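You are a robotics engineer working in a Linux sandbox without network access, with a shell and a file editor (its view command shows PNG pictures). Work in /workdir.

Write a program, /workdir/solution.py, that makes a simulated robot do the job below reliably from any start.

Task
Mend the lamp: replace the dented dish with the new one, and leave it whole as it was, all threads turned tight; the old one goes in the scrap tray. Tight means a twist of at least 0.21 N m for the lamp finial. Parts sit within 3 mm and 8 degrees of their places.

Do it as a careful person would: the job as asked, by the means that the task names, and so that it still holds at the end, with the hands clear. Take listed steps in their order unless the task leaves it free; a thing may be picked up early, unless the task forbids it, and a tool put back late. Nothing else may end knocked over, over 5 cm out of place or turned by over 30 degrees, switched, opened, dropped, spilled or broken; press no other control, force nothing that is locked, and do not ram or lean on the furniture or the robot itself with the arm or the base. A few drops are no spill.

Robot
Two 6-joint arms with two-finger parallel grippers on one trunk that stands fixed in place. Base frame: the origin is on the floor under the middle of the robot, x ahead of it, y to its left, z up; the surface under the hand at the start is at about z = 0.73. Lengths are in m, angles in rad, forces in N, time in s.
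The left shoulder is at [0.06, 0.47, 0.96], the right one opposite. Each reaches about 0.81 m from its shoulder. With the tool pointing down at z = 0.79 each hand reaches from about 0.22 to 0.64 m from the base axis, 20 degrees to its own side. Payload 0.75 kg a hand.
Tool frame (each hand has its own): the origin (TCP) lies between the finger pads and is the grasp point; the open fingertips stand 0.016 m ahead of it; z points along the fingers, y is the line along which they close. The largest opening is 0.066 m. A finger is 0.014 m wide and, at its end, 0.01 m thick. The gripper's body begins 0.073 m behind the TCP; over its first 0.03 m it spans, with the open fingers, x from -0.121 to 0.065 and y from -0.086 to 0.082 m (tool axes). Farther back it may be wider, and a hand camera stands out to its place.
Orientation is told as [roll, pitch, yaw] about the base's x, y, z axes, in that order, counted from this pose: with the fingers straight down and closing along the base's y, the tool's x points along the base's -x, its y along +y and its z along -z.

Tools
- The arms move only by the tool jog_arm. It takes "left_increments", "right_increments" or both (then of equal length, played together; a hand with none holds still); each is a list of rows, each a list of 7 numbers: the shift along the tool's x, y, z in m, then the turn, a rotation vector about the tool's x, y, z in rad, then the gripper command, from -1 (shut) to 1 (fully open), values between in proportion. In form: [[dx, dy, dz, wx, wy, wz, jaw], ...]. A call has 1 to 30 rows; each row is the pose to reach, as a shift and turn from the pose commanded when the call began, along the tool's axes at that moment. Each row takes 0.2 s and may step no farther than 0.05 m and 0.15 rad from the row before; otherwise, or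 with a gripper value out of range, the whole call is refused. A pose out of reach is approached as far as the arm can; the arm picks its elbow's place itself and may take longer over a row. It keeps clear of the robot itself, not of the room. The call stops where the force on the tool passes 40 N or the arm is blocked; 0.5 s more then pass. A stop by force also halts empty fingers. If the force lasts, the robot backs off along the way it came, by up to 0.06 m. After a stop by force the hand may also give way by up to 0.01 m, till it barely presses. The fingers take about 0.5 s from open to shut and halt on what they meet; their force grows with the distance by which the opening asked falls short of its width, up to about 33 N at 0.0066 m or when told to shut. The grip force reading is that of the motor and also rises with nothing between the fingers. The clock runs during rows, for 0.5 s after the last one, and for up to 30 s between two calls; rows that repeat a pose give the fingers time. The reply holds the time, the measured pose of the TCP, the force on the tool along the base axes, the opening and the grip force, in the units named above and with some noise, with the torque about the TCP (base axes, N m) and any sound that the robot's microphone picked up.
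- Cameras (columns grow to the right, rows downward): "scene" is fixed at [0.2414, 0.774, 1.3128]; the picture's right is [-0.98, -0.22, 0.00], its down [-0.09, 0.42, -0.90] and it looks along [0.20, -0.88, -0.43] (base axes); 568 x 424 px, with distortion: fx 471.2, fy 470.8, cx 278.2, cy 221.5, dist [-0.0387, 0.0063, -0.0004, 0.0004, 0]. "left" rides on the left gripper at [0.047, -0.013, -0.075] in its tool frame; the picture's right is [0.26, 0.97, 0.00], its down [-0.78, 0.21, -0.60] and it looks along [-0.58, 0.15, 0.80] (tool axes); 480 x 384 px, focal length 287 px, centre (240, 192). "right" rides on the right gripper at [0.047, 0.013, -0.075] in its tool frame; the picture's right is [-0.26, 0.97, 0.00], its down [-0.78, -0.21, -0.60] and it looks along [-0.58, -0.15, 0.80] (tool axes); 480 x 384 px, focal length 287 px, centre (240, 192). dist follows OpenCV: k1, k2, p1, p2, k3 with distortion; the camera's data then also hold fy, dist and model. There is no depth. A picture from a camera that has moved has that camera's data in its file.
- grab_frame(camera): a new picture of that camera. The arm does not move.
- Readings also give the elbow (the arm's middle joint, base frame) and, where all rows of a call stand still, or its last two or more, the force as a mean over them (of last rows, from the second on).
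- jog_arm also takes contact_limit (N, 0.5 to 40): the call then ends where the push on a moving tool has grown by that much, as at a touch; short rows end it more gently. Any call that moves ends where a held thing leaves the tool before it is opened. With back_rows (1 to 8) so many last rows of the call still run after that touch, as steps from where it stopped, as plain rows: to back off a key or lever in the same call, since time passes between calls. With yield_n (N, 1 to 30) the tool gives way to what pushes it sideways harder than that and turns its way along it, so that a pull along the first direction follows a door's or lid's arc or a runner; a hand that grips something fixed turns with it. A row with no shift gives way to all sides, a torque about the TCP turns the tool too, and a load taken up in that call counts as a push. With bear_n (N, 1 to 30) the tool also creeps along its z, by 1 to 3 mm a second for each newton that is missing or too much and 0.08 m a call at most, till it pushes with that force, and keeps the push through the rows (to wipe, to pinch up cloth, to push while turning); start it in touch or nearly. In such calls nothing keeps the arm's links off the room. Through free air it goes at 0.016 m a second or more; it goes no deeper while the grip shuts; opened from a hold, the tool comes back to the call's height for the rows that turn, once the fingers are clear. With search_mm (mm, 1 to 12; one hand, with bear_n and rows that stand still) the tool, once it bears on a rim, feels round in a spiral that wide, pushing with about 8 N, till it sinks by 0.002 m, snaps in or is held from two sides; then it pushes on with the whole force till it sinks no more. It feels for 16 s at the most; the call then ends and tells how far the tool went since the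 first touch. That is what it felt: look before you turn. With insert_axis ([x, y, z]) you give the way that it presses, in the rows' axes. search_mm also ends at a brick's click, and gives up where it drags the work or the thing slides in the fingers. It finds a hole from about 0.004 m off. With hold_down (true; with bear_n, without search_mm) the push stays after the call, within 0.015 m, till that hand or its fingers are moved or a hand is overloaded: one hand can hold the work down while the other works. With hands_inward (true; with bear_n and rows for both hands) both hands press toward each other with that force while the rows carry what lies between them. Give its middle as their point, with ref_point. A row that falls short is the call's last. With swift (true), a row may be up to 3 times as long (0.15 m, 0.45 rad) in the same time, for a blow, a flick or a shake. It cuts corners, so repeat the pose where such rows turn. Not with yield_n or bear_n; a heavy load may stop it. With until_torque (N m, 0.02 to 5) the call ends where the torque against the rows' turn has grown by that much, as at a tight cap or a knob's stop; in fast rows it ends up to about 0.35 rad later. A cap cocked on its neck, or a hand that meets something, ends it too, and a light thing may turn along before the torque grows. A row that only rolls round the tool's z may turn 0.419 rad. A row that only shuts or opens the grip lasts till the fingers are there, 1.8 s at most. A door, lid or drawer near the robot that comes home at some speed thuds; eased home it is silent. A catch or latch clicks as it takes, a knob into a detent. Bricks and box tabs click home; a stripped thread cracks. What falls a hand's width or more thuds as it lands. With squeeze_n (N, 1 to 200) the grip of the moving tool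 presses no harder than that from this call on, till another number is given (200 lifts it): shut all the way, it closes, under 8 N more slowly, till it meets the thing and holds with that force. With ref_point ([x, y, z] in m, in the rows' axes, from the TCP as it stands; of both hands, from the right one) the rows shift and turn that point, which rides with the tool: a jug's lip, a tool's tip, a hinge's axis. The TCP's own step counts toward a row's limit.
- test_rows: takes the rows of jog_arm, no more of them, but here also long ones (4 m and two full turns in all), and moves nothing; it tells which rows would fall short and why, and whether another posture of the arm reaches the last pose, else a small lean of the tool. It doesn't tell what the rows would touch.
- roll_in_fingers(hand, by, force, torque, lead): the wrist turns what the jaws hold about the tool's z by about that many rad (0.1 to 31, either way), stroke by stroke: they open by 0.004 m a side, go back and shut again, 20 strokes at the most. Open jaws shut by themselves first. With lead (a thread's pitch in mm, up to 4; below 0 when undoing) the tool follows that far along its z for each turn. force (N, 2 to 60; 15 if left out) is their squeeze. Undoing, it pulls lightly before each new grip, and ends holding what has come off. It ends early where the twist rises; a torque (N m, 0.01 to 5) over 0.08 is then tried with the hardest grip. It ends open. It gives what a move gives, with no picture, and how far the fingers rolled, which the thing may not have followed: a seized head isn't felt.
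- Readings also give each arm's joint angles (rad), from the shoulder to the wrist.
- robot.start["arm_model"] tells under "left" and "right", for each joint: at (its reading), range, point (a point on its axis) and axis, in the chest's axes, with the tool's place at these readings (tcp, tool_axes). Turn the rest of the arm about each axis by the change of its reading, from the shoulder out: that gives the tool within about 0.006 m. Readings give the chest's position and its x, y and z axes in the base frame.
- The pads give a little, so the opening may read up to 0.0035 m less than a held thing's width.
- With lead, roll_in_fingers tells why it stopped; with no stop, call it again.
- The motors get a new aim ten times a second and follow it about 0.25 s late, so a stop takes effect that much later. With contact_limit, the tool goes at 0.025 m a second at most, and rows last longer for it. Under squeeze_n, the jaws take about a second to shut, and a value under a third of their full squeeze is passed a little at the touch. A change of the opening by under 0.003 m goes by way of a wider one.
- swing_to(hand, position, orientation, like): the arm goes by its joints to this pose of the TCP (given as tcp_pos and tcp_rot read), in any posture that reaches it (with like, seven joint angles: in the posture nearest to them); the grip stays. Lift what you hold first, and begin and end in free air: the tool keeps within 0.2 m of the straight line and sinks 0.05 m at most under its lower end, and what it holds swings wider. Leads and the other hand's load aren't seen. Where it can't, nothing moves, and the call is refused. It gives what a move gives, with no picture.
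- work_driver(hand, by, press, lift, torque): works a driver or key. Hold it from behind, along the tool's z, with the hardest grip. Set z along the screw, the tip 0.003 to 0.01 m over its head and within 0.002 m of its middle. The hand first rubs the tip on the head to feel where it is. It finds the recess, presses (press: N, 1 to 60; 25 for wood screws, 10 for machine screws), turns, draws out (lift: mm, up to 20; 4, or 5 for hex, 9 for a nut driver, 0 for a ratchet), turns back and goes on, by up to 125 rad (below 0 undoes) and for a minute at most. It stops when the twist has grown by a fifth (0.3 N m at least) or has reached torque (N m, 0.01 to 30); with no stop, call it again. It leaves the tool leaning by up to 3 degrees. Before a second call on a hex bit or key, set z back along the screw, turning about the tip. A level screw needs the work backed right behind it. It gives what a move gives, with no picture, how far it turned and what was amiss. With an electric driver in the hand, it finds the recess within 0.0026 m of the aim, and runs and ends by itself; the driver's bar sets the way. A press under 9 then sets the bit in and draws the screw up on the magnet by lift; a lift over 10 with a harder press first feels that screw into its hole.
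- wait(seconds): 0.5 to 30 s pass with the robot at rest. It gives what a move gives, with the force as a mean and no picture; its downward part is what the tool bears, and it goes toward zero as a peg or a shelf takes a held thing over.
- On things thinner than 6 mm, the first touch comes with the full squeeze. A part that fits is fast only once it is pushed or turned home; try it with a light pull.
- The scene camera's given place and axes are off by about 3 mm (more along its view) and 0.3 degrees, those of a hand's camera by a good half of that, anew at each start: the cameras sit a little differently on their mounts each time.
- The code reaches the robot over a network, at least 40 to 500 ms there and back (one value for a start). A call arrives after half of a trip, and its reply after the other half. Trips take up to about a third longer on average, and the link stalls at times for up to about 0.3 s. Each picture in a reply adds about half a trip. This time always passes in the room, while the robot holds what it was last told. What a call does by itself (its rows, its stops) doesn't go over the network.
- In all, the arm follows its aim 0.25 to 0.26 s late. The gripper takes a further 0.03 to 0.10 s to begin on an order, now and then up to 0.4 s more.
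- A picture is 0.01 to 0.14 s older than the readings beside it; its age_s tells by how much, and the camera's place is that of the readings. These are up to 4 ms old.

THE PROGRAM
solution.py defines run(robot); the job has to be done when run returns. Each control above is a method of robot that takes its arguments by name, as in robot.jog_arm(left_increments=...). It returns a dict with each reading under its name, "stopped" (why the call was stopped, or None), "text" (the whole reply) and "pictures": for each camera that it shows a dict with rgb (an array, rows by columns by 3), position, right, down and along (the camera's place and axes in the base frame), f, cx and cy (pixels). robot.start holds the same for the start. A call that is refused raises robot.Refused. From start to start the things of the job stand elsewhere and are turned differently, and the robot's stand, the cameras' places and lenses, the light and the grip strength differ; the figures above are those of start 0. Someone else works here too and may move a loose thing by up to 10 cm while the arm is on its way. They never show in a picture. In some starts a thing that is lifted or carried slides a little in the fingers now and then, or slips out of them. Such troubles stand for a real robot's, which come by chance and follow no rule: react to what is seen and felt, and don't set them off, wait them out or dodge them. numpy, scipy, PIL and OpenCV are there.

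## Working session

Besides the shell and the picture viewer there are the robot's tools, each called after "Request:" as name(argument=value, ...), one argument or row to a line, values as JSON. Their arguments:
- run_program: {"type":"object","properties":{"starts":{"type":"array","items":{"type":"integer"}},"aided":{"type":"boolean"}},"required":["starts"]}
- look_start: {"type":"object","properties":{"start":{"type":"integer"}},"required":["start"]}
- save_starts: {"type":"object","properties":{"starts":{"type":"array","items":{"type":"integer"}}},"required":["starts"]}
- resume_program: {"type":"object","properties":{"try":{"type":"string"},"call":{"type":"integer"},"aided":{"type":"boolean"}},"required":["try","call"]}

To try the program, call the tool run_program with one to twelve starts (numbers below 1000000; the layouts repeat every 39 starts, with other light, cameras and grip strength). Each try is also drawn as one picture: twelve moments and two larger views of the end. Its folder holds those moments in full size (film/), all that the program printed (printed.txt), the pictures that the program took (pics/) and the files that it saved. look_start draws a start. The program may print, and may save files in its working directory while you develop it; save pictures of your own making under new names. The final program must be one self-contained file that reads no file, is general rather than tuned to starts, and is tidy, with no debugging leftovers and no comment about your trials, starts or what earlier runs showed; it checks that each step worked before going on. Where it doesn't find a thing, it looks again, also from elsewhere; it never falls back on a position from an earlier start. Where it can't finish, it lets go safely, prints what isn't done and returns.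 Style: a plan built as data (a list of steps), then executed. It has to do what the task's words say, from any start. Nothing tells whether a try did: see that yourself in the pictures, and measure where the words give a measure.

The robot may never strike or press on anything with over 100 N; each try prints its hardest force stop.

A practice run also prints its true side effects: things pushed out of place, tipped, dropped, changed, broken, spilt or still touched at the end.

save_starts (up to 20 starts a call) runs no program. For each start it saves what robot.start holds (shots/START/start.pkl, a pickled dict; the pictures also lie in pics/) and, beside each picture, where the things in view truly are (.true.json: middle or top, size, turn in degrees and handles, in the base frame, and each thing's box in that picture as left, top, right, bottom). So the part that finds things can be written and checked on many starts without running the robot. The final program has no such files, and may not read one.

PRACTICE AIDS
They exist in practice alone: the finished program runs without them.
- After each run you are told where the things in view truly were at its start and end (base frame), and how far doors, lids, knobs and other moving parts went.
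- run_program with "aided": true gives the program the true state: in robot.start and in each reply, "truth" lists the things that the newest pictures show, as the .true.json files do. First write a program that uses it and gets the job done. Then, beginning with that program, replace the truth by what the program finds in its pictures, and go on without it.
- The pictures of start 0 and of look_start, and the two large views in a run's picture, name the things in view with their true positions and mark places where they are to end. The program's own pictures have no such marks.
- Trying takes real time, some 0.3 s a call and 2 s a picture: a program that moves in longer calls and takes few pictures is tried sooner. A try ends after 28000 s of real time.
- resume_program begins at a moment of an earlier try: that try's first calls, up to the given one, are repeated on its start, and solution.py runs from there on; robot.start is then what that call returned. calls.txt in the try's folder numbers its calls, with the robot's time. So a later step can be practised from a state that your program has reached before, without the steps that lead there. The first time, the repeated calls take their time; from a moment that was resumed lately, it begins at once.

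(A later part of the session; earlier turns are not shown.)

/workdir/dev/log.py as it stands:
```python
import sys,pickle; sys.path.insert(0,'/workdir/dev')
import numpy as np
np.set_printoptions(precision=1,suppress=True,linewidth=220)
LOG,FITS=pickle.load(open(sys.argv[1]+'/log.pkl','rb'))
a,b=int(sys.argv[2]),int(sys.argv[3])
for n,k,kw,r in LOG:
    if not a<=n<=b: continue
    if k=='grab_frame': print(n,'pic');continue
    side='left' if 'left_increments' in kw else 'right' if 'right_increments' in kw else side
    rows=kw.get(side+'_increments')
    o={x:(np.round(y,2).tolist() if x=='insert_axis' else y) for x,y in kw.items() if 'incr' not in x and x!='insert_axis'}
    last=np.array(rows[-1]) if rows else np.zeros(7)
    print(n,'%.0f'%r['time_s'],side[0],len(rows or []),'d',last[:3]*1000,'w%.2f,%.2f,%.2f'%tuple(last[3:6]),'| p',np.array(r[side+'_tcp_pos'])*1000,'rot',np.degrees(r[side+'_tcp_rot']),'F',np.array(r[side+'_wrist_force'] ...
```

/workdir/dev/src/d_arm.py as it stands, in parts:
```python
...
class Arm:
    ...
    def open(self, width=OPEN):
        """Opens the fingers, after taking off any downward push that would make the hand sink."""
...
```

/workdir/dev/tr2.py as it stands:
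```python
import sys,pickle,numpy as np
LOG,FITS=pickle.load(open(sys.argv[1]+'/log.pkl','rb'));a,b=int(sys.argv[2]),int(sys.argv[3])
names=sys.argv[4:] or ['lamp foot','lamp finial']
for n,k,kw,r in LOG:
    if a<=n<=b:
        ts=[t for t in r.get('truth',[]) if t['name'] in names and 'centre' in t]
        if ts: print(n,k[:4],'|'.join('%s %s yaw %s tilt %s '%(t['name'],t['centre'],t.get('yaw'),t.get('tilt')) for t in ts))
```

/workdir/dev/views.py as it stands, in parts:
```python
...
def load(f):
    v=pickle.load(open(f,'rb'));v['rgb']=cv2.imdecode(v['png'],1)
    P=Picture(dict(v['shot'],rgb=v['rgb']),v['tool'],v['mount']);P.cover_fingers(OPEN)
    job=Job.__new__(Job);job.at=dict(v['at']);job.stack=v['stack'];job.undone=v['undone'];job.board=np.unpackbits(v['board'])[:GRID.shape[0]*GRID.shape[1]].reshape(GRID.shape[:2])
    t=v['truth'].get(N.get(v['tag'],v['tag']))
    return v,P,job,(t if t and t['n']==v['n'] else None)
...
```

```bash
cd /workdir; python dev/log.py runs/036_start140 185 232 | cut -c1-220; grep -n "" runs/036_start140/dev.txt | sed -n 1,400p | cut -c1-200 | tail -120
```

```text
185 pic
186 494 r 1 d [0. 0. 0.] w0.00,0.00,0.00 | p [ 288.3 -139.4  762.2] rot [  3.7   6.2 -95.1] F [-0.2 -0.7 -0.3] Tz 0.06 w 41.4 {'squeeze_n': 20} 
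187 497 r 10 d [  4.5   2.7 -41.7] w-0.00,0.00,-0.00 | p [ 287.  -141.2  802.3] rot [  3.7   6.2 -95.2] F [ 0.2 -1.6 -2.6] Tz 0.04 w 41.3  
188 pic
189 534 r 26 d [-145.7   83.4  -78.3] w0.18,0.32,-1.64 | p [ 349.4 -299.4  871.5] rot [12.6 13.5  2. ] F [-4.9 -1.3  0.4] Tz 0.01 w 41.3  
190 540 r 27 d [ -77.7 -161.2  -41.6] w-0.29,-0.54,-1.90 | p [ 433.  -461.1  855.3] rot [ -4.5 -43.7 110. ] F [-1.   0.  -1.2] Tz -0.06 w 41.3  
191 pic
192 544 r 9 d [47.   3.9 47.1] w-0.00,-0.00,0.00 | p [ 433.2 -461.2  788.9] rot [ -4.8 -44.  110.4] F [ 0.   0.  -1.4] Tz 0.03 w 41.3  
193 546 r 7 d [0. 0. 0.] w0.00,0.00,0.00 | p [ 433.5 -461.5  783.9] rot [ -5.  -43.9 110.5] F [-3.1  0.4  3.1] Tz 0.16 w 41.3 {'bear_n': 3} 
194 549 r 6 d [0. 0. 0.] w0.00,0.00,0.00 | p [ 432.6 -461.2  775.9] rot [ -4.9 -44.  110.3] F [-4.3  2.   3.1] Tz 0.15 w 41.3 {'bear_n': 3} 
195 550 r 1 d [0. 0. 0.] w0.00,0.00,0.00 | p [ 432.8 -461.3  775.7] rot [ -4.8 -44.  110.2] F [-5.2  0.9  4. ] Tz 0.14 w 65.6  
196 552 r 7 d [  3.6  -0.7 -42.1] w-0.00,0.00,-0.00 | p [ 440.8 -492.1  798.8] rot [ -4.2 -44.1 109.7] F [-0.3  0.9 -1.8] Tz -0.07 w 65.6  
197 560 r 26 d [-88.3  18.  -24. ] w0.57,0.68,1.46 | p [ 406.5 -454.9  875.2] rot [-1.7  0.6 19.3] F [ 7.7  0.4 -1. ] Tz -0.05 w 65.6  
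198 562 r 6 d [-2.7  4.1 -1.5] w0.05,-0.03,0.13 | p [ 407.  -450.5  879. ] rot [-4.6 -2.5 11.8] F [ 0.4  0.6 -3.1] Tz 0.01 w 65.6  
199 pic
200 576 r 26 d [ -8.2 -17.6  64.9] w-0.54,0.33,2.04 | p [ 426.1 -469.8  821.9] rot [   4.7   27.  -105.3] F [ 1.7 -0.4  2.8] Tz 0.09 w 65.6  
201 578 r 5 d [-10.4  -2.7  18. ] w-0.01,-0.00,-0.00 | p [ 421.2 -470.4  796.7] rot [   5.    27.  -105.6] F [-1.8  0.4 -0.6] Tz -0.12 w 65.6  
202 pic
203 583 r 7 d [14.9 -1.2  6.1] w0.11,-0.00,-0.18 | p [ 425.2 -454.4  798.1] rot [  4.   26.2 -94. ] F [-1.8  0.2  0.2] Tz 0.09 w 65.6  
204 pic
205 585 r 1 d [0. 0. 0.] w0.00,0.00,0.00 | p [ 424.8 -455.2  797.6] rot [  4.   25.9 -94. ] F [ 0.2 -1.3 -0.9] Tz 0.03 w 60.6  
206 588 r 7 d [-1.7 -2.2 42. ] w0.00,0.00,0.00 | p [ 429.3 -440.4  763.7] rot [  4.2  26.1 -94.6] F [-2.  -2.4 11.7] Tz 0.14 w 61.1  
207 pic
208 590 r 5 d [0.3 1.6 4.6] w0.01,0.00,-0.01 | p [ 429.8 -440.9  763.3] rot [  3.8  26.4 -95. ] F [-14.   -3.4  23.3] Tz 0.04 w 61.8  
209 592 r 5 d [-0.1  1.3  4.4] w0.00,-0.01,-0.01 | p [ 430.5 -441.1  763.3] rot [  3.3  26.5 -95.6] F [-2.8 -0.1 -0.6] Tz -0.13 w 63.2  stopped in row 3 (right hand): the force on the to
210 593 l 1 d [0. 0. 0.] w0.00,0.00,0.00 | p [ 269.7  420.3 1118.4] rot [-0.7  0.4 -0.3] F [ 0.4 -0.5 -0.6] Tz -0.01 w 66.1  
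211 594 l 1 d [0. 0. 0.] w0.00,0.00,0.00 | p [ 269.7  420.3 1118.4] rot [-0.7  0.4 -0.3] F [-0.1  0.4  0. ] Tz -0.02 w 66.1  
212 595 r 1 d [0. 0. 0.] w0.00,0.00,0.00 | p [ 431.2 -441.3  763.7] rot [  3.5  26.5 -95.6] F [ 3.2 -0.6  1.9] Tz 0.08 w 66.0  
213 598 r 10 d [ -5.1   4.  -74.8] w0.00,-0.00,-0.00 | p [ 425.4 -478.4  825.9] rot [  3.6  26.4 -95.1] F [ 4.1 -2.1  0.2] Tz 0.10 w 66.0  
214 600 r 1 d [0. 0. 0.] w0.00,0.00,0.00 | p [ 425.3 -478.4  825.9] rot [  3.6  26.4 -95.1] F [ 4.5 -1.4 -1.4] Tz 0.14 w 66.0  
215 606 r 7 d [ 3.9 -5.3 35.6] w-0.10,-0.01,0.17 | p [ 424.6 -458.1  797.5] rot [   4.9   26.8 -105.5] F [-1.2  0.2  0.1] Tz -0.04 w 66.0  
216 pic
217 609 r 1 d [0. 0. 0.] w0.00,0.00,0.00 | p [ 424.3 -458.4  797.3] rot [   4.8   26.7 -105.5] F [-2.3  0.4 -0.7] Tz -0.12 w 61.0  
218 611 r 7 d [ 3.7 -7.6 43.1] w-0.00,0.00,0.00 | p [ 426.8 -439.3  764.1] rot [   4.7   27.2 -106.4] F [-9.1 -2.2 13.4] Tz 0.07 w 61.7  
219 pic
220 614 r 5 d [3.2 3.  6.5] w0.00,-0.00,-0.01 | p [ 427.7 -440.2  763.9] rot [   4.1   27.1 -107.2] F [-1.4 -0.6  4.7] Tz -0.07 w 63.7  stopped in row 3 (right hand): the force on the to
221 615 l 1 d [0. 0. 0.] w0.00,0.00,0.00 | p [ 269.7  420.3 1118.4] rot [-0.7  0.4 -0.3] F [ 0.1 -0.1  0.1] Tz -0.01 w 66.1  
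222 616 l 1 d [0. 0. 0.] w0.00,0.00,0.00 | p [ 269.7  420.3 1118.4] rot [-0.7  0.4 -0.3] F [ 0.3 -0.3  0.5] Tz 0.01 w 66.1  
223 618 r 1 d [0. 0. 0.] w0.00,0.00,0.00 | p [ 428.4 -440.5  764.1] rot [   4.4   27.3 -107.3] F [ 1.7 -2.   4.2] Tz 0.22 w 66.1  
224 621 r 9 d [ -4.    4.8 -74.7] w0.00,-0.00,-0.00 | p [ 414.4 -475.3  826.5] rot [   3.9   26.9 -106.9] F [-1.9  1.2 -0.8] Tz -0.03 w 66.1  
225 622 r 1 d [0. 0. 0.] w0.00,0.00,0.00 | p [ 414.6 -475.3  826.6] rot [   3.9   27.  -106.9] F [-1.6  1.1 -1.6] Tz -0.03 w 66.1  
226 627 r 6 d [ 5.7  2.  37.3] w-0.01,-0.00,-0.02 | p [ 426.2 -455.5  796.9] rot [   5.1   27.  -105.7] F [ 2.  -1.6 -1.3] Tz -0.02 w 66.1  
227 pic
228 630 r 1 d [0. 0. 0.] w0.00,0.00,0.00 | p [ 425.4 -456.   796.5] rot [   4.9   26.8 -105.8] F [-2.6  0.7 -1.5] Tz -0.12 w 61.1  
229 632 r 7 d [ 1.8 -7.8 41.4] w0.00,0.00,-0.00 | p [ 427.8 -437.6  764.2] rot [   5.2   26.9 -105.6] F [-8.4 -4.4 14.2] Tz 0.19 w 62.0  
230 pic
231 635 r 5 d [1.1 3.  5.7] w0.00,0.00,0.00 | p [ 428.2 -438.1  764.1] rot [   4.5   27.2 -106.6] F [-1.6 -2.4  6.2] Tz 0.13 w 63.5  stopped in row 3 (right hand): the force on the to
232 636 l 1 d [0. 0. 0.] w0.00,0.00,0.00 | p [ 269.7  420.3 1118.4] rot [-0.7  0.4 -0.3] F [ 1.   0.2 -0.3] Tz 0.00 w 66.1  
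94:129   334 >> set_aside short stem
95:129   334 >> pick right short stem 
96:131   346   fit foot+foot+longs+dented+short 0.66 395 d [0.8 0.2 0.2] [ 0.  -0.1  0.2] 0.5s
97:131   346  seen r lamp [340.  -71.5 744.9] err [ 4.  -3.5 -0.6] E [ 4.1  3.3 -0.1]
98:133   351   fit foot+foot+longs+dented+short 0.50 576 d [-0.8  0.9 -0.3] [0.3 0.2 1.1] 0.9s
99:133   351  seen r lamp [339.7 -71.4 744.6] err [ 3.7 -3.4 -0.9] E [ 3.9  3.1 -0.1]
100:139   366   fit short 0.48 359 d [ 0.2 -0.6  1.1] [-0.4 -0.8 -0. ] 0.3s
101:139   366   fit short 0.47 359 d [ 0.3 -0.6  1.3] [-0.2 -1.  -0.2] 0.3s
102:139   366 >> park right 
103:141   374   fit short 0.56 361 d [ 0.1 -0.1 -0. ] [-0.2 -0.1 -0. ] 0.2s
104:141   374   fit short 0.56 361 d [ 0.1 -0.1  0. ] [-0.2 -0.1 -0. ] 0.2s
105:141   374 >> set_down right 
106:147   387   fit short 0.67 205 d [-2.2 -2.3 -5.4] [-0.3  0.8 -0. ] 0.9s
107:147   387  seen r short stem [ 277.4 -395.5  747.3] err [-2.6 -1.5  2.3] E [ 4.1  2.3 -0. ]
108:147   387 >> scrap dented dish
109:150   401   fit tray 0.80 155 d [-0.3 13.2  9.8] [-0.5 -0.8  0.6] 0.3s
110:150   401  seen l tray [360.6 143.1 745.1] err [-7.4 -3.9  0.1] E [0. 1. 0.]
111:152   404   fit tray 0.82 154 d [-0.6  0.2  0.5] [ 0.1 -0.   0.1] 0.2s
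112:152   404  seen l tray [359.8 142.9 745.7] err [-8.2 -4.1  0.7] E [-0.1  1.1  0. ]
113:152   404 >> pick left dented dish 
114:154   411   fit foot+foot+longs+dented 0.63 315 d [-2.4  8.7  0.9] [ 1.5 -1.3 -1.6] 0.5s
115:154   411  seen l lamp [331.6 -69.  745.9] err [-4.4 -1.   0.4] E [-0.4  1.1 -0. ]
116:157   417   fit foot+foot+longs+dented 0.45 570 d [ 2.3  0.9 -0.4] [-0.  -0.1  0.4] 0.5s
117:157   417  seen l lamp [333.8 -68.  745.5] err [-2.2 -0.  -0. ] E [-0.4  1.1 -0. ]
118:164   434   fit dented 0.54 434 d [ 0.3 -0.7 -0. ] [-1.  -0.5 -0.2] 0.4s
119:164   434   fit dented 0.54 434 d [ 0.8 -1.3  0.2] [-2.1 -1.5 -0.1] 0.4s
120:166   442   fit dented 0.61 435 d [ 0.1  0.  -0. ] [-0.  -0.1  0.2] 1.5s
121:166   442   fit dented 0.61 435 d [ 0.1  0.  -0. ] [-0.  -0.1  0.2] 0.9s
122:166   442 >> set_down left 
123:174   457   fit dented 0.68 463 d [-1.4 -0.5  0.6] [-0.6 -0.2 -0.2] 0.6s
124:174   457  seen l dented dish [361.  141.4 750.4] err [-1.  -0.6  1.4] E [0.5 1.3 0. ]
125:176   465   fit tray 0.79 156 d [-0.2 -0.5 -0. ] [-0.2 -0.1 -0.1] 0.2s
126:176   465  seen l tray [359.2 143.  745.4] err [-8.8 -4.   0.4] E [0.1 1.2 0. ]
127:177   465   fit dented 0.74 267 d [-7.6 -3.6 -1.2] [-0.1  1.6 -0.6] 0.4s
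128:177   465  seen l dented dish [358.9 138.3 750.1] err [-3.1 -3.7  1.1] E [ 0.2 -0.4  0. ]
129:177   465 >> make_room collar 
130:177   465 >> shift collar STATE believed [ 297. -129.  758.] tilt 178 true [0.288, -0.137, 0.754] tilt 180 (call 177) r 72
131:178   472 >> pick right collar 
132:180   482   fit collar 0.87 136 d [-8.5 -8.8 -5. ] [-1.5  1.5 -0.3] 0.2s
133:180   482  seen r collar [ 288.3 -138.2  762.2] err [ 0.3 -1.2 17.2] E [ 4.1  3.1 -0.1]
134:182   487   fit collar 0.81 148 d [-0.5 -0.4 -0.5] [ 0.1 -0.2 -2.8] 0.4s
135:182   487  seen r collar [ 287.7 -138.7  761.7] err [-0.3 -1.7 16.7] E [ 4.1  3.1 -0.1]
136:185   491   fit collar 0.82 194 d [0.9 0.1 0. ] [-0.   1.7 -7.3] 0.2s
137:185   491  seen r collar [ 288.8 -138.7  761.8] err [ 0.8 -1.7 16.8] E [ 4.1  3.1 -0.1]
138:188   497   fit collar 0.70 196 d [0.6 1.1 0. ] [ 0.2  1.5 -0.1] 0.3s
139:188   497   fit collar 0.70 197 d [0.6 1.1 0. ] [ 0.2  1.7 -2.6] 0.3s
140:188   497 >> park right 
141:191   540   fit collar 0.45 193 d [-0.1  0.5 -0.1] [-0.2 -0.2 -0.3] 0.2s
142:191   540   fit collar 0.46 193 d [-0.1  0.5 -0.1] [-0.4  0.1 -0.6] 0.2s
143:191   540 >> set_down right 
144:196   552 >> inspect right collar 
145:199   562   fit collar 0.47 124 d [ 0.5  7.9 -5.6] [0.5 0.3 0. ] 0.2s
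146:199   562   fit collar 0.50 99 d [ -3.8   8.  -16.4] [ 0.7  9.7 -1.9] 1.3s
147:199   562   fit collar 0.73 94 d [-0.3  8.  -3.7] [0.3 4.  0.1] 0.2s
148:199   562   fit collar 0.46 126 d [ 0.4 -0.1 -3.3] [ 0.  0. -0.] 0.2s
149:199   562   fit collar 0.47 104 d [-7.8  1.6 -2.6] [ 0.2 10.1  0.2] 1.3s
150:199   562   fit collar 0.72 95 d [-0.2 -0.  -3.1] [0.3 4.1 0.1] 0.2s
151:199   562  seen r collar [ 430.6 -446.2  761. ] err [-8.4 -1.2 16. ] E [ 4.1  3.1 -0.1]
152:199   562 >> make_room collar 
153:199   562 >> shift collar STATE believed [ 430. -446.  752.] tilt 176 true [0.439, -0.445, 0.754] tilt 180 (call 199) r 390
154:199   562 >> pick right collar 
155:202   578   fit collar 0.73 144 d [-2.4 15.3  1. ] [ 3.1  1.9 -0.6] 0.2s
156:202   578  seen r collar [ 428.5 -431.3  762. ] err [-10.5  13.7  17. ] E [ 4.1  3.1 -0.1]
157:204   583   fit collar 0.84 128 d [-0.4 -3.4 -1.9] [-0.8  0.9  0.2] 0.2s
158:204   583  seen r collar [ 428.2 -434.6  760.1] err [-10.8  10.4  15.1] E [ 4.1  3.1 -0.1]
159:207   588   fit collar 0.88 169 d [ 4.9 -0.7  0.4] [ 0.3 -0.2 -0.1] 0.2s
160:207   588  seen r collar [ 433.  -435.3  760.5] err [-6.   9.7 15.5] E [ 4.1  3.1 -0.1]
161:209   592 STOP stopped in row 3 (right hand): the force on the tool passed its limit at 43 N (the readings are from after the
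162:209   592 PRINT Could not take off the collar: the right arm was stopped: stopped in row 3 (right hand): the force on the tool passed its limit at 43 N (the readings are from after the stop); the 
163:214   600 >> retrieve collar STATE believed [ 432. -435.  752.] tilt 173 true [0.439, -0.445, 0.754] tilt 180 (call 214) r 380
164:214   600 >> make_room collar 
165:214   600 >> shift collar STATE believed [ 432. -435.  752.] tilt 173 true [0.439, -0.445, 0.754] tilt 180 (call 214) r 380
166:214   600 >> pick right collar 
167:216   606   fit collar 0.80 141 d [-4.   3.6  0.6] [-0.2 -0.  -1.8] 0.3s
168:216   606  seen r collar [ 429.  -431.7  761.1] err [-10.   13.3  16.1] E [ 4.1  3.1 -0.1]
169:219   611   fit collar 0.88 169 d [ 5.1 -0.5 -0.4] [ 0.8 -0.2 -0.2] 0.3s
170:219   611  seen r collar [ 434.  -432.3  760.7] err [-5.  12.7 15.7] E [ 4.1  3.1 -0.1]
171:220   614 STOP stopped in row 3 (right hand): the force on the tool passed its limit at 44 N (the readings are from after the
172:220   614 PRINT Could not take off the collar: the right arm was stopped: stopped in row 3 (right hand): the force on the tool passed its limit at 44 N (the readings are from after the stop); the 
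173:225   622 >> retrieve collar STATE believed [ 433. -432.  752.] tilt 173 true [0.439, -0.445, 0.754] tilt 180 (call 225) r 378
174:225   622 >> make_room collar 
175:225   622 >> shift collar STATE believed [ 433. -432.  752.] tilt 173 true [0.439, -0.445, 0.754] tilt 180 (call 225) r 378
176:225   622 >> pick right collar 
177:227   627   fit collar 0.82 129 d [-4.7  0.7  0.3] [-0.   0.2  0.1] 0.2s
178:227   627  seen r collar [ 429.3 -431.6  761. ] err [-9.7 13.4 16. ] E [ 4.1  3.1 -0.1]
179:230   632   fit collar 0.89 169 d [ 5.1 -0.9 -0.5] [-0.  -0.2 -0. ] 0.2s
180:230   632  seen r collar [ 434.4 -432.5  760.5] err [-4.6 12.5 15.5] E [ 4.1  3.1 -0.1]
181:231   635 STOP stopped in row 3 (right hand): the force on the tool passed its limit at 42 N (the readings are from after the
182:231   635 PRINT Could not take off the collar: the right arm was stopped: stopped in row 3 (right hand): the force on the tool passed its limit at 42 N (the readings are from after the stop); the 
183:236   643 >> retrieve collar STATE believed [ 433. -432.  752.] tilt 173 true [0.439, -0.445, 0.754] tilt 180 (call 236) r 378
184:236   643 >> make_room collar 
185:236   643 >> shift collar STATE believed [ 433. -432.  752.] tilt 173 true [0.439, -0.445, 0.754] tilt 180 (call 236) r 378
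186:236   643 >> pick right collar 
187:238   649   fit collar 0.80 128 d [-4.9  0.5  0.6] [0.  0.3 0.1] 0.2s
188:238   649  seen r collar [ 429.5 -431.9  761.1] err [-9.5 13.1 16.1] E [ 4.1  3.1 -0.1]
189:241   653   fit collar 0.88 169 d [ 4.9 -0.7 -0.3] [-0.1 -0.2 -0. ] 0.2s
190:241   653  seen r collar [ 434.4 -432.6  760.8] err [-4.6 12.4 15.8] E [ 4.1  3.1 -0.1]
191:242   656 STOP stopped in row 3 (right hand): the force on the tool passed its limit at 44 N (the readings are from after the
192:242   656 PRINT Could not take off the collar: the right arm was stopped: stopped in row 3 (right hand): the force on the tool passed its limit at 44 N (the readings are from after the stop); the 
193:247   663 >> retrieve collar STATE believed [ 433. -432.  752.] tilt 173 true [0.44, -0.445, 0.754] tilt 180 (call 247) r 378
194:247   663 >> make_room collar 
195:247   663 >> shift collar STATE believed [ 433. -432.  752.] tilt 173 true [0.44, -0.445, 0.754] tilt 180 (call 247) r 378
196:247   663 >> pick right collar 
197:249   669   fit collar 0.81 129 d [-5.2  1.   0.4] [0.2 0.2 0. ] 0.3s
198:249   669  seen r collar [ 429.2 -431.7  761.2] err [-10.8  13.3  16.2] E [ 4.1  3.1 -0.1]
199:252   674   fit collar 0.88 169 d [ 5.4 -1.  -0.4] [-0.2 -0.3 -0. ] 0.2s
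200:252   674  seen r collar [ 434.5 -432.6  760.7] err [-5.5 12.4 15.7] E [ 4.1  3.1 -0.1]
201:253   676 STOP stopped in row 4 (right hand): the force on the tool passed its limit at 40 N (the readings are from after the
202:253   676 PRINT Could not take off the collar: the right arm was stopped: stopped in row 4 (right hand): the force on the tool passed its limit at 40 N (the readings are from after the stop); the 
203:258   684 >> retrieve collar STATE believed [ 434. -432.  752.] tilt 173 true [0.44, -0.445, 0.754] tilt 180 (call 258) r 378
204:258   684 >> make_room collar 
205:258   684 >> shift collar STATE believed [ 434. -432.  752.] tilt 173 true [0.44, -0.445, 0.754] tilt 180 (call 258) r 378
206:258   684 >> pick right collar 
207:260   690   fit collar 0.82 129 d [-5.1  0.8  0.2] [-0.   0.4  0.1] 0.2s
208:260   690  seen r collar [ 429.5 -431.8  761. ] err [-10.5  13.2  16. ] E [ 4.1  3.1 -0.1]
209:263   695   fit collar 0.88 169 d [ 5.1 -0.5 -0.1] [ 0.1 -0.4 -0.1] 0.2s
210:263   695  seen r collar [ 434.5 -432.3  760.9] err [-5.5 12.7 15.9] E [ 4.1  3.1 -0.1]
211:264   697 STOP stopped in row 3 (right hand): the force on the tool passed its limit at 45 N (the readings are from after the
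212:264   697 PRINT Could not take off the collar: the right arm was stopped: stopped in row 3 (right hand): the force on the tool passed its limit at 45 N (the readings are from after the stop); the 
213:270   712 PRINT Not done: take off the collar; take off the short stem; lay the dented dish in the tray; put on the new dish; put on the short stem; put on the collar; screw on the finial; tighten
```

```bash
cd /workdir; ls runs/036_start140/pics | sed -n 1,200p | tr '\n' ' '; python dev/tr2.py runs/036_start140 183 210 "lotus collar" | uniq -f2; cat dev/sheet.py
```

```text
000_left.json 000_left.png 000_right.json 000_right.png 000_scene.json 000_scene.png 005_left.json 005_left.png 008_right.json 008_right.png 011_left.json 011_left.png 014_right.json 014_right.png 019_right.json 019_right.png 021_right.json 021_right.png 024_right.json 024_right.png 035_right.json 035_right.png 048_right.json 048_right.png 057_right.json 057_right.png 071_right.json 071_right.png 086_right.json 086_right.png 096_right.json 096_right.png 106_right.json 106_right.png 116_right.json 116_right.png 123_right.json 123_right.png 127_right.json 127_right.png 135_right.json 135_right.png 137_right.json 137_right.png 139_right.json 139_right.png 145_right.json 145_right.png 155_right.json 155_right.png 156_right.json 156_right.png 159_right.json 159_right.png 162_right.json 162_right.png 164_right.json 164_right.png 166_right.json 166_right.png 173_right.json 173_right.png 175_right.json 175_right.png 182_right.json 182_right.png 186_left.json 186_left.png 188_left.json 188_left.png 190_left.json 190_left.png 193_left.json 193_left.png 201_left.json 201_left.png 204_left.json 204_left.png 212_left.json 212_left.png 214_left.json 214_left.png 215_left.json 215_left.png 219_right.json 219_right.png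 221_right.json 221_right.png 224_right.json 224_right.png 228_right.json 228_right.png 232_right.json 232_right.png 241_right.json 241_right.png 244_right.json 244_right.png 246_right.json 246_right.png 249_right.json 249_right.png 259_right.json 259_right.png 262_right.json 262_right.png 271_right.json 271_right.png 274_right.json 274_right.png 282_right.json 282_right.png 285_right.json 285_right.png 294_right.json 294_right.png 297_right.json 297_right.png 305_right.json 305_right.png 308_right.json 308_right.png 183 jog_ lotus collar [0.288, -0.137, 0.754] yaw 75.0 tilt 180 
186 jog_ lotus collar [0.289, -0.137, 0.754] yaw 75.0 tilt 180 
187 jog_ lotus collar [0.286, -0.138, 0.794] yaw 75.0 tilt 180 
188 grab lotus collar [0.286, -0.138, 0.795] yaw 75.0 tilt 180 
189 jog_ lotus collar [0.35, -0.292, 0.865] yaw 171.0 tilt 165 
190 jog_ lotus collar [0.441, -0.459, 0.853] yaw -78.0 tilt 125 
192 jog_ lotus collar [0.441, -0.46, 0.785] yaw -78.0 tilt 125 
193 jog_ lotus collar [0.442, -0.46, 0.78] yaw -78.0 tilt 125 
194 jog_ lotus collar [0.441, -0.46, 0.772] yaw -79.0 tilt 125 
195 jog_ lotus collar [0.439, -0.445, 0.754] yaw -80.0 tilt 180 
import sys,glob,cv2,numpy as np,os
def sheet(files,out,cols=4,w=480,h=384):
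    ims=[]
    for f in files:
        im=cv2.imread(f) if isinstance(f,str) else f
        im=cv2.resize(im,(w,h),interpolation=cv2.INTER_AREA if im.shape[1]>w else cv2.INTER_CUBIC)
        if isinstance(f,str): cv2.putText(im,os.path.basename(f)[:-4],(3,14),0,0.5,(0,255,255),1)
        ims.append(im)
    while len(ims)%cols: ims.append(ims[0]*0)
    cv2.imwrite(out,np.vstack([np.hstack(ims[i:i+cols]) for i in range(0,len(ims),cols)]))
if __name__=='__main__':
    fs=[f for f in sys.argv[2:] if '/000_' not in f]
    sheet(fs,'/workdir/dev/s.png',int(sys.argv[1]))
```

```bash
cd /workdir; awk '$1>=485' runs/036_start157/dev.txt | grep -v " fit " | cut -c1-200 | head -120; cat dev/harness.py | head -120
```

```text
488  1131 >> onto_thread left 
489  1140 INJECTED slip [0.0, 0.0, 1.0]] head pan, tilt: [-0.051, 0.935] heard: thud
490  1140 STOP the held thing left the tool (injected)
490  1140 PRINT Could not screw on the finial: the finial slipped out of the fingers
495  1149 >> review_top finial 
496  1154 >> check_top left finial 
497  1154  seen l lamp [413.1  37.  745.5] err [-0.9  2.   0. ] E [ 1.7 -2.1 -0.1]
497  1154 >> find left finial 
500  1160  seen l finial [324.3 100.8 761.7] err [-21.7 -24.2  30.7] E [ 1.7 -2.1 -0.1]
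500  1160 >> inspect left finial 
502  1167  seen l finial [335.2 109.2 762.9] err [-10.8 -15.8  31.9] E [ 1.7 -2.1 -0.1]
502  1167 >> retrieve finial STATE believed [347. 132. 758.] tilt 100 true [0.346, 0.125, 0.757] tilt 100 (call 502) r 106
502  1167 >> strip 
502  1167 >> set_aside collar
502  1167 >> pick left collar 
504  1176  seen l lamp [413.1  37.5 746. ] err [-0.9  2.5  0.5] E [ 1.8 -2.4 -0.1]
506  1180  seen l lamp [413.4  38.1 746.1] err [-0.6  3.1  0.6] E [ 1.8 -2.5 -0.1]
517  1199 >> park left 
519  1207 >> set_down left 
525  1218  seen l collar [277.5 213.3 745.5] err [-0.5  5.3  0.5] E [ 1.4 -2.1 -0.1]
525  1218 >> set_aside short stem
525  1218 >> pick left short stem 
527  1226  seen l lamp [413.7  37.1 746.8] err [-0.3  2.1  1.3] E [ 1.6 -2.7 -0.1]
529  1230  seen l lamp [413.7  38.3 746.8] err [-0.3  3.3  1.3] E [ 1.6 -2.7 -0.1]
536  1243 >> park left 
539  1257 >> set_down left 
545  1268  seen l short stem [249.   95.4 746.4] err [-1.   1.4  1.4] E [ 2.1 -2.5 -0.1]
545  1268 >> set_aside new dish
545  1268 >> pick left new dish 
548  1281  seen l lamp [412.1  38.3 746.6] err [-1.9  3.3  1.1] E [ 2.2 -2.1 -0.1]
551  1286  seen l lamp [413.9  39.1 746.5] err [-0.1  4.1  1. ] E [ 2.1 -2.1 -0.1]
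557  1299 >> park left 
559  1307 >> set_down left 
565  1318  seen l new dish [281.6 -52.7 746.9] err [1.6 3.3 1.9] E [ 1.6 -3.  -0.1]
565  1318 >> make_room finial 
565  1318 >> shift finial STATE believed [347. 132. 758.] tilt 100 true [0.346, 0.125, 0.757] tilt 100 (call 565) r 105
565  1318 >> pick left finial 
568  1333  seen l finial [338.6 101.4 767.2] err [ -7.4 -23.6  36.2] E [ 1.7 -2.1 -0.1]
571  1338  seen l finial [338.3 103.7 765. ] err [ -7.7 -21.3  34. ] E [ 1.7 -2.1 -0.1]
575  1345 >> park left 
578  1358 >> set_down left 
584  1371 >> inspect left finial 
586  1376  seen l finial [528.2  56.1 752.5] err [4.2 1.1 7.5] E [ 2.8 -1.3 -0.1]
586  1376 ===== put on the new dish
586  1376 >> set_aside new dish
588  1388  seen l lamp [413.6  37.6 744.5] err [-0.4  2.6 -1. ] E [ 2.1 -2.3 -0.1]
590  1391  seen l lamp [414.4  37.6 743.9] err [ 0.4  2.6 -1.6] E [ 2.2 -2.4 -0.1]
590  1391 >> pick left new dish 
592  1399  seen l new dish [281.7 -53.  747.3] err [1.7 3.  2.3] E [ 1.7 -3.1 -0.1]
595  1403  seen l new dish [282.3 -52.4 746.6] err [2.3 3.6 1.6] E [ 1.7 -2.9 -0.1]
601  1414 >> onto_rod left 
603  1422  off_tip new dish [ 0.5  3.1 27.4] true [ 2.   3.  24.5]
613  1451 >> check_top left new dish 
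614  1451  seen l lamp [413.2  37.8 746.5] err [-1.8  3.8  1. ] E [ 2.3 -2.5 -0.1]
614  1451 ===== put on the short stem
614  1451 >> set_aside short stem
614  1451 >> pick left short stem 
617  1467  seen l short stem [248.2  95.5 745.5] err [-1.8  1.5  0.5] E [ 2.2 -2.1 -0.1]
619  1469  seen l short stem [250.8  96.  747.1] err [0.8 2.  2.1] E [ 2.  -2.6 -0.1]
625  1480 >> onto_rod left 
628  1492  seen l lamp [413.7  37.4 746.4] err [-1.3  3.4  0.9] E [ 2.1 -2.3 -0.1]
628  1492  off_tip short stem [ 1.7 -4.9 27.9] true [ 1.  -5.  27.5]
632  1520 TEXT ['the left tool went since the first touch: [0.0024, -0.0015, 0.0006]']
636  1527 >> check_top left short stem 
637  1527  seen l lamp [414.7  36.3 746.9] err [-0.3  2.3  1.4] E [ 1.9 -2.9 -0.1]
637  1527 ===== put on the collar
637  1527 >> set_aside collar
637  1527 >> pick left collar 
639  1535  seen l collar [277.  213.  744.6] err [-1.   5.  -0.4] E [ 1.1 -1.5 -0.1]
641  1537  seen l collar [278.1 214.1 745.7] err [0.1 6.1 0.7] E [ 1.  -1.5 -0.1]
646  1546 >> onto_rod left 
648  1553  seen l lamp [415.5  36.4 746.2] err [0.5 2.4 0.7] E [ 1.9 -2.9 -0.1]
648  1553  off_tip collar [ 4.9 -6.9 26. ] true [ 6.  -8.  25.5]
656  1571 STOP stopped in row 3 (left hand): it sank and bears again, or is held from two sides; the commanded pose is now th
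656  1571 TEXT ['the left tool went since the first touch: [0.0, -0.0001, -0.0161]']
661  1579 >> check_top left collar 
662  1579  seen l lamp [415.5  36.1 746.2] err [0.5 3.1 0.7] E [ 1.9 -3.1 -0.1]
662  1579 ===== screw on the finial
662  1579 PRINT Could not screw on the finial: there is no way to carry the finial
667  1587 >> review_top collar 
668  1590 >> check_top left collar 
669  1590  seen l lamp [415.5  36.1 746.4] err [0.5 3.1 0.9] E [ 1.9 -3.1 -0.1]
669  1590 ===== put on the new dish
669  1590 ===== put on the short stem
669  1590 ===== put on the collar
669  1590 ===== screw on the finial
669  1590 PRINT Could not screw on the finial: there is no way to carry the finial
674  1598 >> review_top collar 
675  1602 >> check_top left collar 
676  1602  seen l lamp [415.4  36.  746.5] err [0.4 3.  1. ] E [ 1.9 -3.1 -0.1]
676  1602 ===== put on the new dish
676  1602 ===== put on the short stem
676  1602 ===== put on the collar
676  1602 ===== screw on the finial
676  1602 PRINT Could not screw on the finial: there is no way to carry the finial
681  1610 >> review_top collar 
682  1614 >> check_top left collar 
683  1614  seen l lamp [415.3  35.9 746.5] err [0.3 2.9 1. ] E [ 1.9 -3.1 -0.1]
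683  1614 ===== put on the new dish
683  1614 ===== put on the short stem
683  1614 ===== put on the collar
683  1614 ===== screw on the finial
683  1614 PRINT Could not screw on the finial: there is no way to carry the finial
688  1622 >> review_top collar 
689  1626 >> check_top left collar 
690  1626  seen l lamp [415.4  36.3 746.5] err [0.4 3.3 1. ] E [ 2.  -3.2 -0.1]
690  1626 ===== put on the new dish
690  1626 ===== put on the short stem
690  1626 ===== put on the collar
690  1626 ===== screw on the finial
690  1626 PRINT Could not screw on the finial: there is no way to carry the finial
695  1634 >> review_top collar 
696  1638 >> check_top left collar 
697  1638  seen l lamp [415.4  36.  746.5] err [0.4 3.  1. ] E [ 2.  -3.2 -0.1]
697  1638 ===== put on the new dish
697  1638 ===== put on the short stem
697  1638 ===== put on the collar
697  1638 ===== screw on the finial
697  1638 PRINT Could not screw on the finial: there is no way to carry the finial
703  1650 PRINT Not done: screw on the finial; tighten the finial; take the hands away and look the lamp over
"""dev only: logs replies, pictures and fits"""
import sys,os,pickle,time,traceback; sys.path.insert(0,'/workdir/dev')
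import numpy as np,cv2
np.set_printoptions(precision=1,suppress=True,linewidth=200)
LOG=[];T={};S={'n':0,'t':0,'pic':0}
OUT=[]
def say(*a):
    if not OUT: OUT.append(open('dev.txt','a'))
    print('%3d %5.0f'%(S['n'],S['t']),*a,flush=True,file=OUT[0])
class Spy:
    def __init__(s,robot): s._r=robot;s.start=robot.start;s.Refused=robot.Refused;s.note(robot.start)
    def note(s,r):
        S['t']=r.get('time_s',S['t'])
        for t in r.get('truth',[]):
            if 'centre' in t:
                o=T.get(t['name'])
                if o and t['name'] in('lamp foot','scrap tray') and np.linalg.norm(np.subtract(o['centre'],t['centre']))>.01: say('TRUTH MOVED',t['name'],o['centre'],t['centre'])
                T[t['name']]=dict(t,n=S['n'])
    def slip(s,kw):
        key=next(k for k in kw if k.endswith('_increments'));rows=kw[key]
        if S.get('slip') is None or not getattr(S['job'],key[:-11]).load or 'bear_n' in kw: return None
        p=np.zeros(3)
        for i,row in enumerate(rows):
            S['slip']-=np.linalg.norm(np.array(row[:3])-p);p=np.array(row[:3])
            if S['slip']<0:
                more=(rows[i:]+[rows[-1]]*3)[:3]
                kw[key]=rows[:min(i,27)]+[r[:6]+[1.0] for r in more];S['slip']=None
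                return key
    def __getattr__(s,k):
        f=getattr(s._r,k)
        def g(**kw):
            cut=s.slip(kw) if k=='jog_arm' else None
            r=f(**kw);S['n']+=1;s.note(r)
            if cut:
                LOG.append((S['n'],k,kw,{a:b for a,b in r.items() if a!='pictures'}));say('INJECTED slip',r['text'][-60:].replace('\n',' ') if 'thud' in r['text'] else '')
                kw={cut:[[0,0,0,0,0,0,-1]]};r=f(**kw);S['n']+=1;r['stopped']='the held thing left the tool (injected)'
            LOG.append((S['n'],k,kw,{a:b for a,b in r.items() if a!='pictures'}))
            if k=='grab_frame': S['pic']=S['n']
            if r.get('stopped'): say('STOP',r['stopped'][:110])
            ex=[l for l in r['text'].split('\n') if not l.startswith(('stops so far','left_','right_','chest','time_s','left joints','right joints','taken','stopped','truth','head pan'))]
            if ex and k!='grab_frame': say('TEXT',str(ex)[:200])
            return r
        return g
FITS=[]
def draw(P,model,pose,txt=''):
    im=P.rgb[:,:,::-1].copy();im[P.free==0]=im[P.free==0]//2+np.array([50,0,0],'u1')
    F=P.outline(model,pose,4.0)
    if len(F):
        _,uv,_=P.lines(F,pose)
        for u in uv[np.abs(uv).max(1)<1000]: cv2.circle(im,tuple(np.round(u*8).astype(int)),4,(0,255,0),-1,cv2.LINE_AA,3)
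    cv2.putText(im,txt,(3,378),0,.5,(0,255,255),1);return im
def install(sol):
    os.makedirs('fits',exist_ok=True)
    orig=sol.Picture.search
    def label(model):
        return '+'.join(next((n for n,v in sol.SHAPES.items() if any(x is sh for x in v)),'fingers')[:6] for sh,_ in model if not isinstance(sh,sol.Bowl)).replace(' ','')
    def search(P,model,priors,spread,*a,**k):
        t=time.time();fit=orig(P,model,priors,spread,*a,**k);lab=label(model)
        desc=[(next(((n,i) for n,v in sol.SHAPES.items() for i,x in enumerate(v) if x is sh),None),lv) for sh,lv in model]
        FITS.append(dict(pic=S['pic'],model=desc,tool=(P.tool.p,P.tool.R),camera=(P.camera.p,P.camera.R),priors=[(p.p,p.R) for p in priors],spread=spread,fit=(fit.pose.p,fit.pose.R,fit.score,fit.count),free=cv2.imencode('.png',P.free)[1],truth=dict(T)))
        if fit.score>.3: cv2.imwrite('fits/%03d_%03d_%s.jpg'%(S['pic'],len(FITS),lab),draw(P,model,fit.pose,'%d %s %.2f %d'%(S['pic'],lab,fit.score,fit.count)))
        if fit.score>.4 or len(priors)==1: say('  fit',lab,'%.2f'%fit.score,fit.count,'d',(fit.pose.p-priors[0].p)*1000,np.degrees(sol.rotvec(fit.pose.R@priors[0].R.T)),'%.1fs'%(time.time()-t))
        return fit
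    sol.Picture.search=search
    acc=sol.Job.accept
    N={'lamp':('lamp foot',.1015),'tray':('scrap tray',.012),'new dish':('dish',.02),'dented dish':('dented dish',.02),'short stem':('short stem',.018),'collar':('lotus collar',.009),'finial':('lamp finial',.026)}
    def accept(job,arm,picture,name,fit):
        acc(job,arm,picture,name,fit);t=T.get(N[name][0])
        say(' seen',arm.side[0],name,(job.at[name].p*1000).round(1),'err',(job.at[name].p+[0,0,N[name][1]]-t['centre'])*1000 if t else None,'E',np.degrees(sol.rotvec(arm.true_turn)))
    sol.Job.accept=accept
    sr=sol.Job.sight_rod
    def sight_rod(job,arm):
        sr(job,arm);t=T.get(N[arm.load][0]);c=T.get('lamp foot')
        say(' off_tip',arm.load,job.off_tip(arm)*1000,'true',(np.subtract(t['centre'],c['centre'])-[0,0,N[arm.load][1]+.1015])*1000 if t and c else None)
    sol.Job.sight_rod=sight_rod
def finish(job=None):
    pickle.dump((LOG,FITS),open('log.pkl','wb'))
    if job is not None: cv2.imwrite('bare.png',(job.board*(255-128*job.taken)).astype('u1')[::-1,::-1])

def save_state(job):
    os.makedirs('state',exist_ok=True)
    keep=[(a,a.robot,a.reply) for a in job.arms]
    for a in job.arms: a.robot=None;a.reply={k:v for k,v in a.reply.items() if k!='pictures'}
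    pickle.dump(job,open('state/%03d.pkl'%S['n'],'wb'))
    for a,r,rep in keep: a.robot=r;a.reply=rep
def load_state(path,robot):
    job=pickle.load(open(path,'rb'))
    for a in job.arms: a.robot=robot
    return job

def dump_view(job,arm,tag):
    shot=arm.robot.grab_frame(camera=arm.side)['pictures'][arm.side]
    import sol
    arm.as_read=sol.camera_pose(shot)@arm.given_mount.inv
    os.makedirs('views',exist_ok=True)
    pickle.dump(dict(png=cv2.imencode('.png',shot['rgb'])[1],shot={k:shot[k] for k in('f','cx','cy')},tool=arm.tool,mount=arm.mount,side=arm.side,at=dict(job.at),stack=list(job.stack),undone=job.undone,board=np.packbits(job.board),truth=dict(T),n=S['n'],tag=tag),open('views/%03d.pkl'%S['n'],'wb'))
```

```bash
cd /workdir; cat > /tmp/fz.py <<'E'
import glob,pickle,numpy as np
rows=[]
for run in sorted(glob.glob('runs/03[3-6]_*')):
    try: LOG,_=pickle.load(open(run+'/log.pkl','rb'))
    except Exception: continue
    for n,k,kw,r in LOG:
        if k!='jog_arm' or len(kw)>1: continue
        key=next(iter(kw));side=key[:-11];R=np.array(kw[key])
        if len(R)<5 or np.abs(R[-1]-R[-2]).max()>1e-9: continue
        rows.append((r[side+'_wrist_force'][2],run,n,r[side+'_tcp_pos'][2],r[side+'_width'],R[-1][6]))
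f=np.array([r[0] for r in rows]);print(len(f),np.percentile(f,[0,.1,1,5,50,95,99,99.9,100]))
for r in sorted(rows,reverse=True)[:70]: print(r)
E
python /tmp/fz.py
```

```text
6862 [-17.4     -8.1278  -5.9     -4.2     -0.8      2.9      4.8     10.3224
  23.3   ]
(23.3, 'runs/036_start140', 208, 0.7633, 0.0618, np.float64(0.8484848484848484))
(17.2, 'runs/036_start140', 240, 0.7637, 0.0618, np.float64(0.8484848484848484))
(14.2, 'runs/036_start140', 229, 0.7642, 0.062, np.float64(0.8484848484848484))
(13.4, 'runs/036_start140', 218, 0.7641, 0.0617, np.float64(0.8484848484848484))
(13.1, 'runs/036_start140', 262, 0.7638, 0.0611, np.float64(0.8484848484848484))
(13.1, 'runs/036_start134', 509, 0.9451, 0.0418, np.float64(-1.0))
(11.7, 'runs/036_start140', 206, 0.7637, 0.0611, np.float64(0.8484848484848484))
(10.1, 'runs/036_start130', 299, 0.9486, 0.0416, np.float64(-1.0))
(9.3, 'runs/036_start140', 251, 0.764, 0.0612, np.float64(0.8484848484848484))
(8.8, 'runs/036_start153', 421, 0.9171, 0.0291, np.float64(-1.0))
(8.2, 'runs/036_start157', 633, 0.915, 0.0291, np.float64(-1.0))
(8.2, 'runs/034_start138', 7, 1.1724, 0.0658, np.float64(1.0))
(7.8, 'runs/036_start143', 297, 0.9158, 0.0288, np.float64(-1.0))
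(7.8, 'runs/034_start131', 1, 1.0942, 0.0657, np.float64(1.0))
(7.6, 'runs/034_start130', 348, 0.9434, 0.0416, np.float64(-1.0))
(7.5, 'runs/036_start143', 119, 1.0826, 0.026, np.float64(-0.21212121212121215))
(7.2, 'runs/036_start130', 9, 1.1694, 0.0658, np.float64(1.0))
(7.1, 'runs/034_start134', 380, 0.887, 0.0263, np.float64(-1.0))
(7.0, 'runs/036_start146', 285, 0.9161, 0.0292, np.float64(-1.0))
(6.9, 'runs/036_start157', 664, 1.0624, 0.0657, np.float64(1.0))
(6.9, 'runs/034_start141', 2, 1.0961, 0.0659, np.float64(1.0))
(6.8, 'runs/033_start27', 1, 1.0933, 0.0659, np.float64(1.0))
(6.7, 'runs/034_start143', 103, 1.101, 0.0261, np.float64(-0.21212121212121215))
(6.6, 'runs/036_start175', 9, 1.1668, 0.066, np.float64(1.0))
(6.5, 'runs/035_start130', 7, 1.1708, 0.0662, np.float64(1.0))
(6.5, 'runs/034_start136', 197, 0.8861, 0.026, np.float64(-1.0))
(6.5, 'runs/033_start27', 323, 1.1647, 0.0659, np.float64(1.0))
(6.4, 'runs/036_start143', 3, 1.1705, 0.0659, np.float64(1.0))
(6.3, 'runs/036_start130', 276, 0.9186, 0.029, np.float64(-1.0))
(6.3, 'runs/033_start6', 114, 1.0416, 0.0659, np.float64(1.0))
(6.3, 'runs/033_start14', 276, 1.1693, 0.0659, np.float64(1.0))
(6.2, 'runs/036_start166', 285, 0.942, 0.0418, np.float64(-1.0))
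(6.2, 'runs/036_start140', 231, 0.7641, 0.0635, np.float64(0.8484848484848484))
(6.1, 'runs/034_start134', 377, 0.9884, 0.0263, np.float64(-1.0))
(6.1, 'runs/033_start6', 3, 1.1693, 0.066, np.float64(1.0))
(6.0, 'runs/034_start141', 299, 0.947, 0.0422, np.float64(-1.0))
(6.0, 'runs/034_start134', 404, 0.9152, 0.0291, np.float64(-1.0))
(5.9, 'runs/034_start141', 7, 1.1714, 0.0659, np.float64(1.0))
(5.8, 'runs/036_start146', 157, 1.1689, 0.0661, np.float64(1.0))
(5.8, 'runs/036_start146', 113, 1.0482, 0.0656, np.float64(1.0))
(5.8, 'runs/034_start132', 4, 1.1692, 0.0657, np.float64(1.0))
(5.8, 'runs/033_start6', 9, 1.1665, 0.066, np.float64(1.0))
(5.8, 'runs/033_start15', 180, 1.0247, 0.026, np.float64(-0.21212121212121215))
(5.7, 'runs/036_start161', 1, 1.0985, 0.0659, np.float64(1.0))
(5.6, 'runs/034_start132', 326, 0.9433, 0.0418, np.float64(-1.0))
(5.5, 'runs/036_start161', 5, 1.1689, 0.0662, np.float64(1.0))
(5.5, 'runs/036_start157', 496, 1.0419, 0.0661, np.float64(1.0))
(5.5, 'runs/036_start140', 242, 0.764, 0.0633, np.float64(0.8484848484848484))
(5.5, 'runs/033_start13', 105, 1.1721, 0.0656, np.float64(1.0))
(5.4, 'runs/036_start157', 678, 1.0717, 0.0657, np.float64(1.0))
(5.4, 'runs/034_start130', 14, 1.0434, 0.0658, np.float64(1.0))
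(5.3, 'runs/036_start138', 173, 1.122, 0.0658, np.float64(1.0))
(5.3, 'runs/035_start131', 9, 1.1703, 0.0659, np.float64(1.0))
(5.3, 'runs/034_start143', 249, 1.0301, 0.066, np.float64(1.0))
(5.3, 'runs/033_start6', 178, 1.1703, 0.066, np.float64(1.0))
(5.3, 'runs/033_start6', 142, 1.1654, 0.0659, np.float64(1.0))
(5.2, 'runs/036_start146', 332, 0.9703, 0.0282, np.float64(-1.0))
(5.2, 'runs/036_start143', 123, 1.0393, 0.0662, np.float64(1.0))
(5.1, 'runs/034_start146', 14, 1.042, 0.0659, np.float64(1.0))
(5.1, 'runs/034_start141', 3, 1.1714, 0.0659, np.float64(1.0))
(5.1, 'runs/034_start137', 242, 0.9201, 0.0289, np.float64(-1.0))
(5.1, 'runs/033_start27', 5, 1.17, 0.0661, np.float64(1.0))
(5.0, 'runs/036_start164', 12, 1.0348, 0.0661, np.float64(1.0))
(5.0, 'runs/034_start137', 462, 0.9453, 0.0418, np.float64(-1.0))
(4.9, 'runs/036_start164', 7, 1.1722, 0.0659, np.float64(1.0))
(4.9, 'runs/034_start132', 254, 0.8842, 0.0263, np.float64(-1.0))
(4.9, 'runs/034_start132', 117, 1.0474, 0.066, np.float64(1.0))
(4.9, 'runs/034_start130', 598, 1.0411, 0.066, np.float64(1.0))
(4.8, 'runs/036_start161', 3, 1.1696, 0.0659, np.float64(1.0))
(4.8, 'runs/035_start130', 9, 1.1685, 0.0658, np.float64(1.0))
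```

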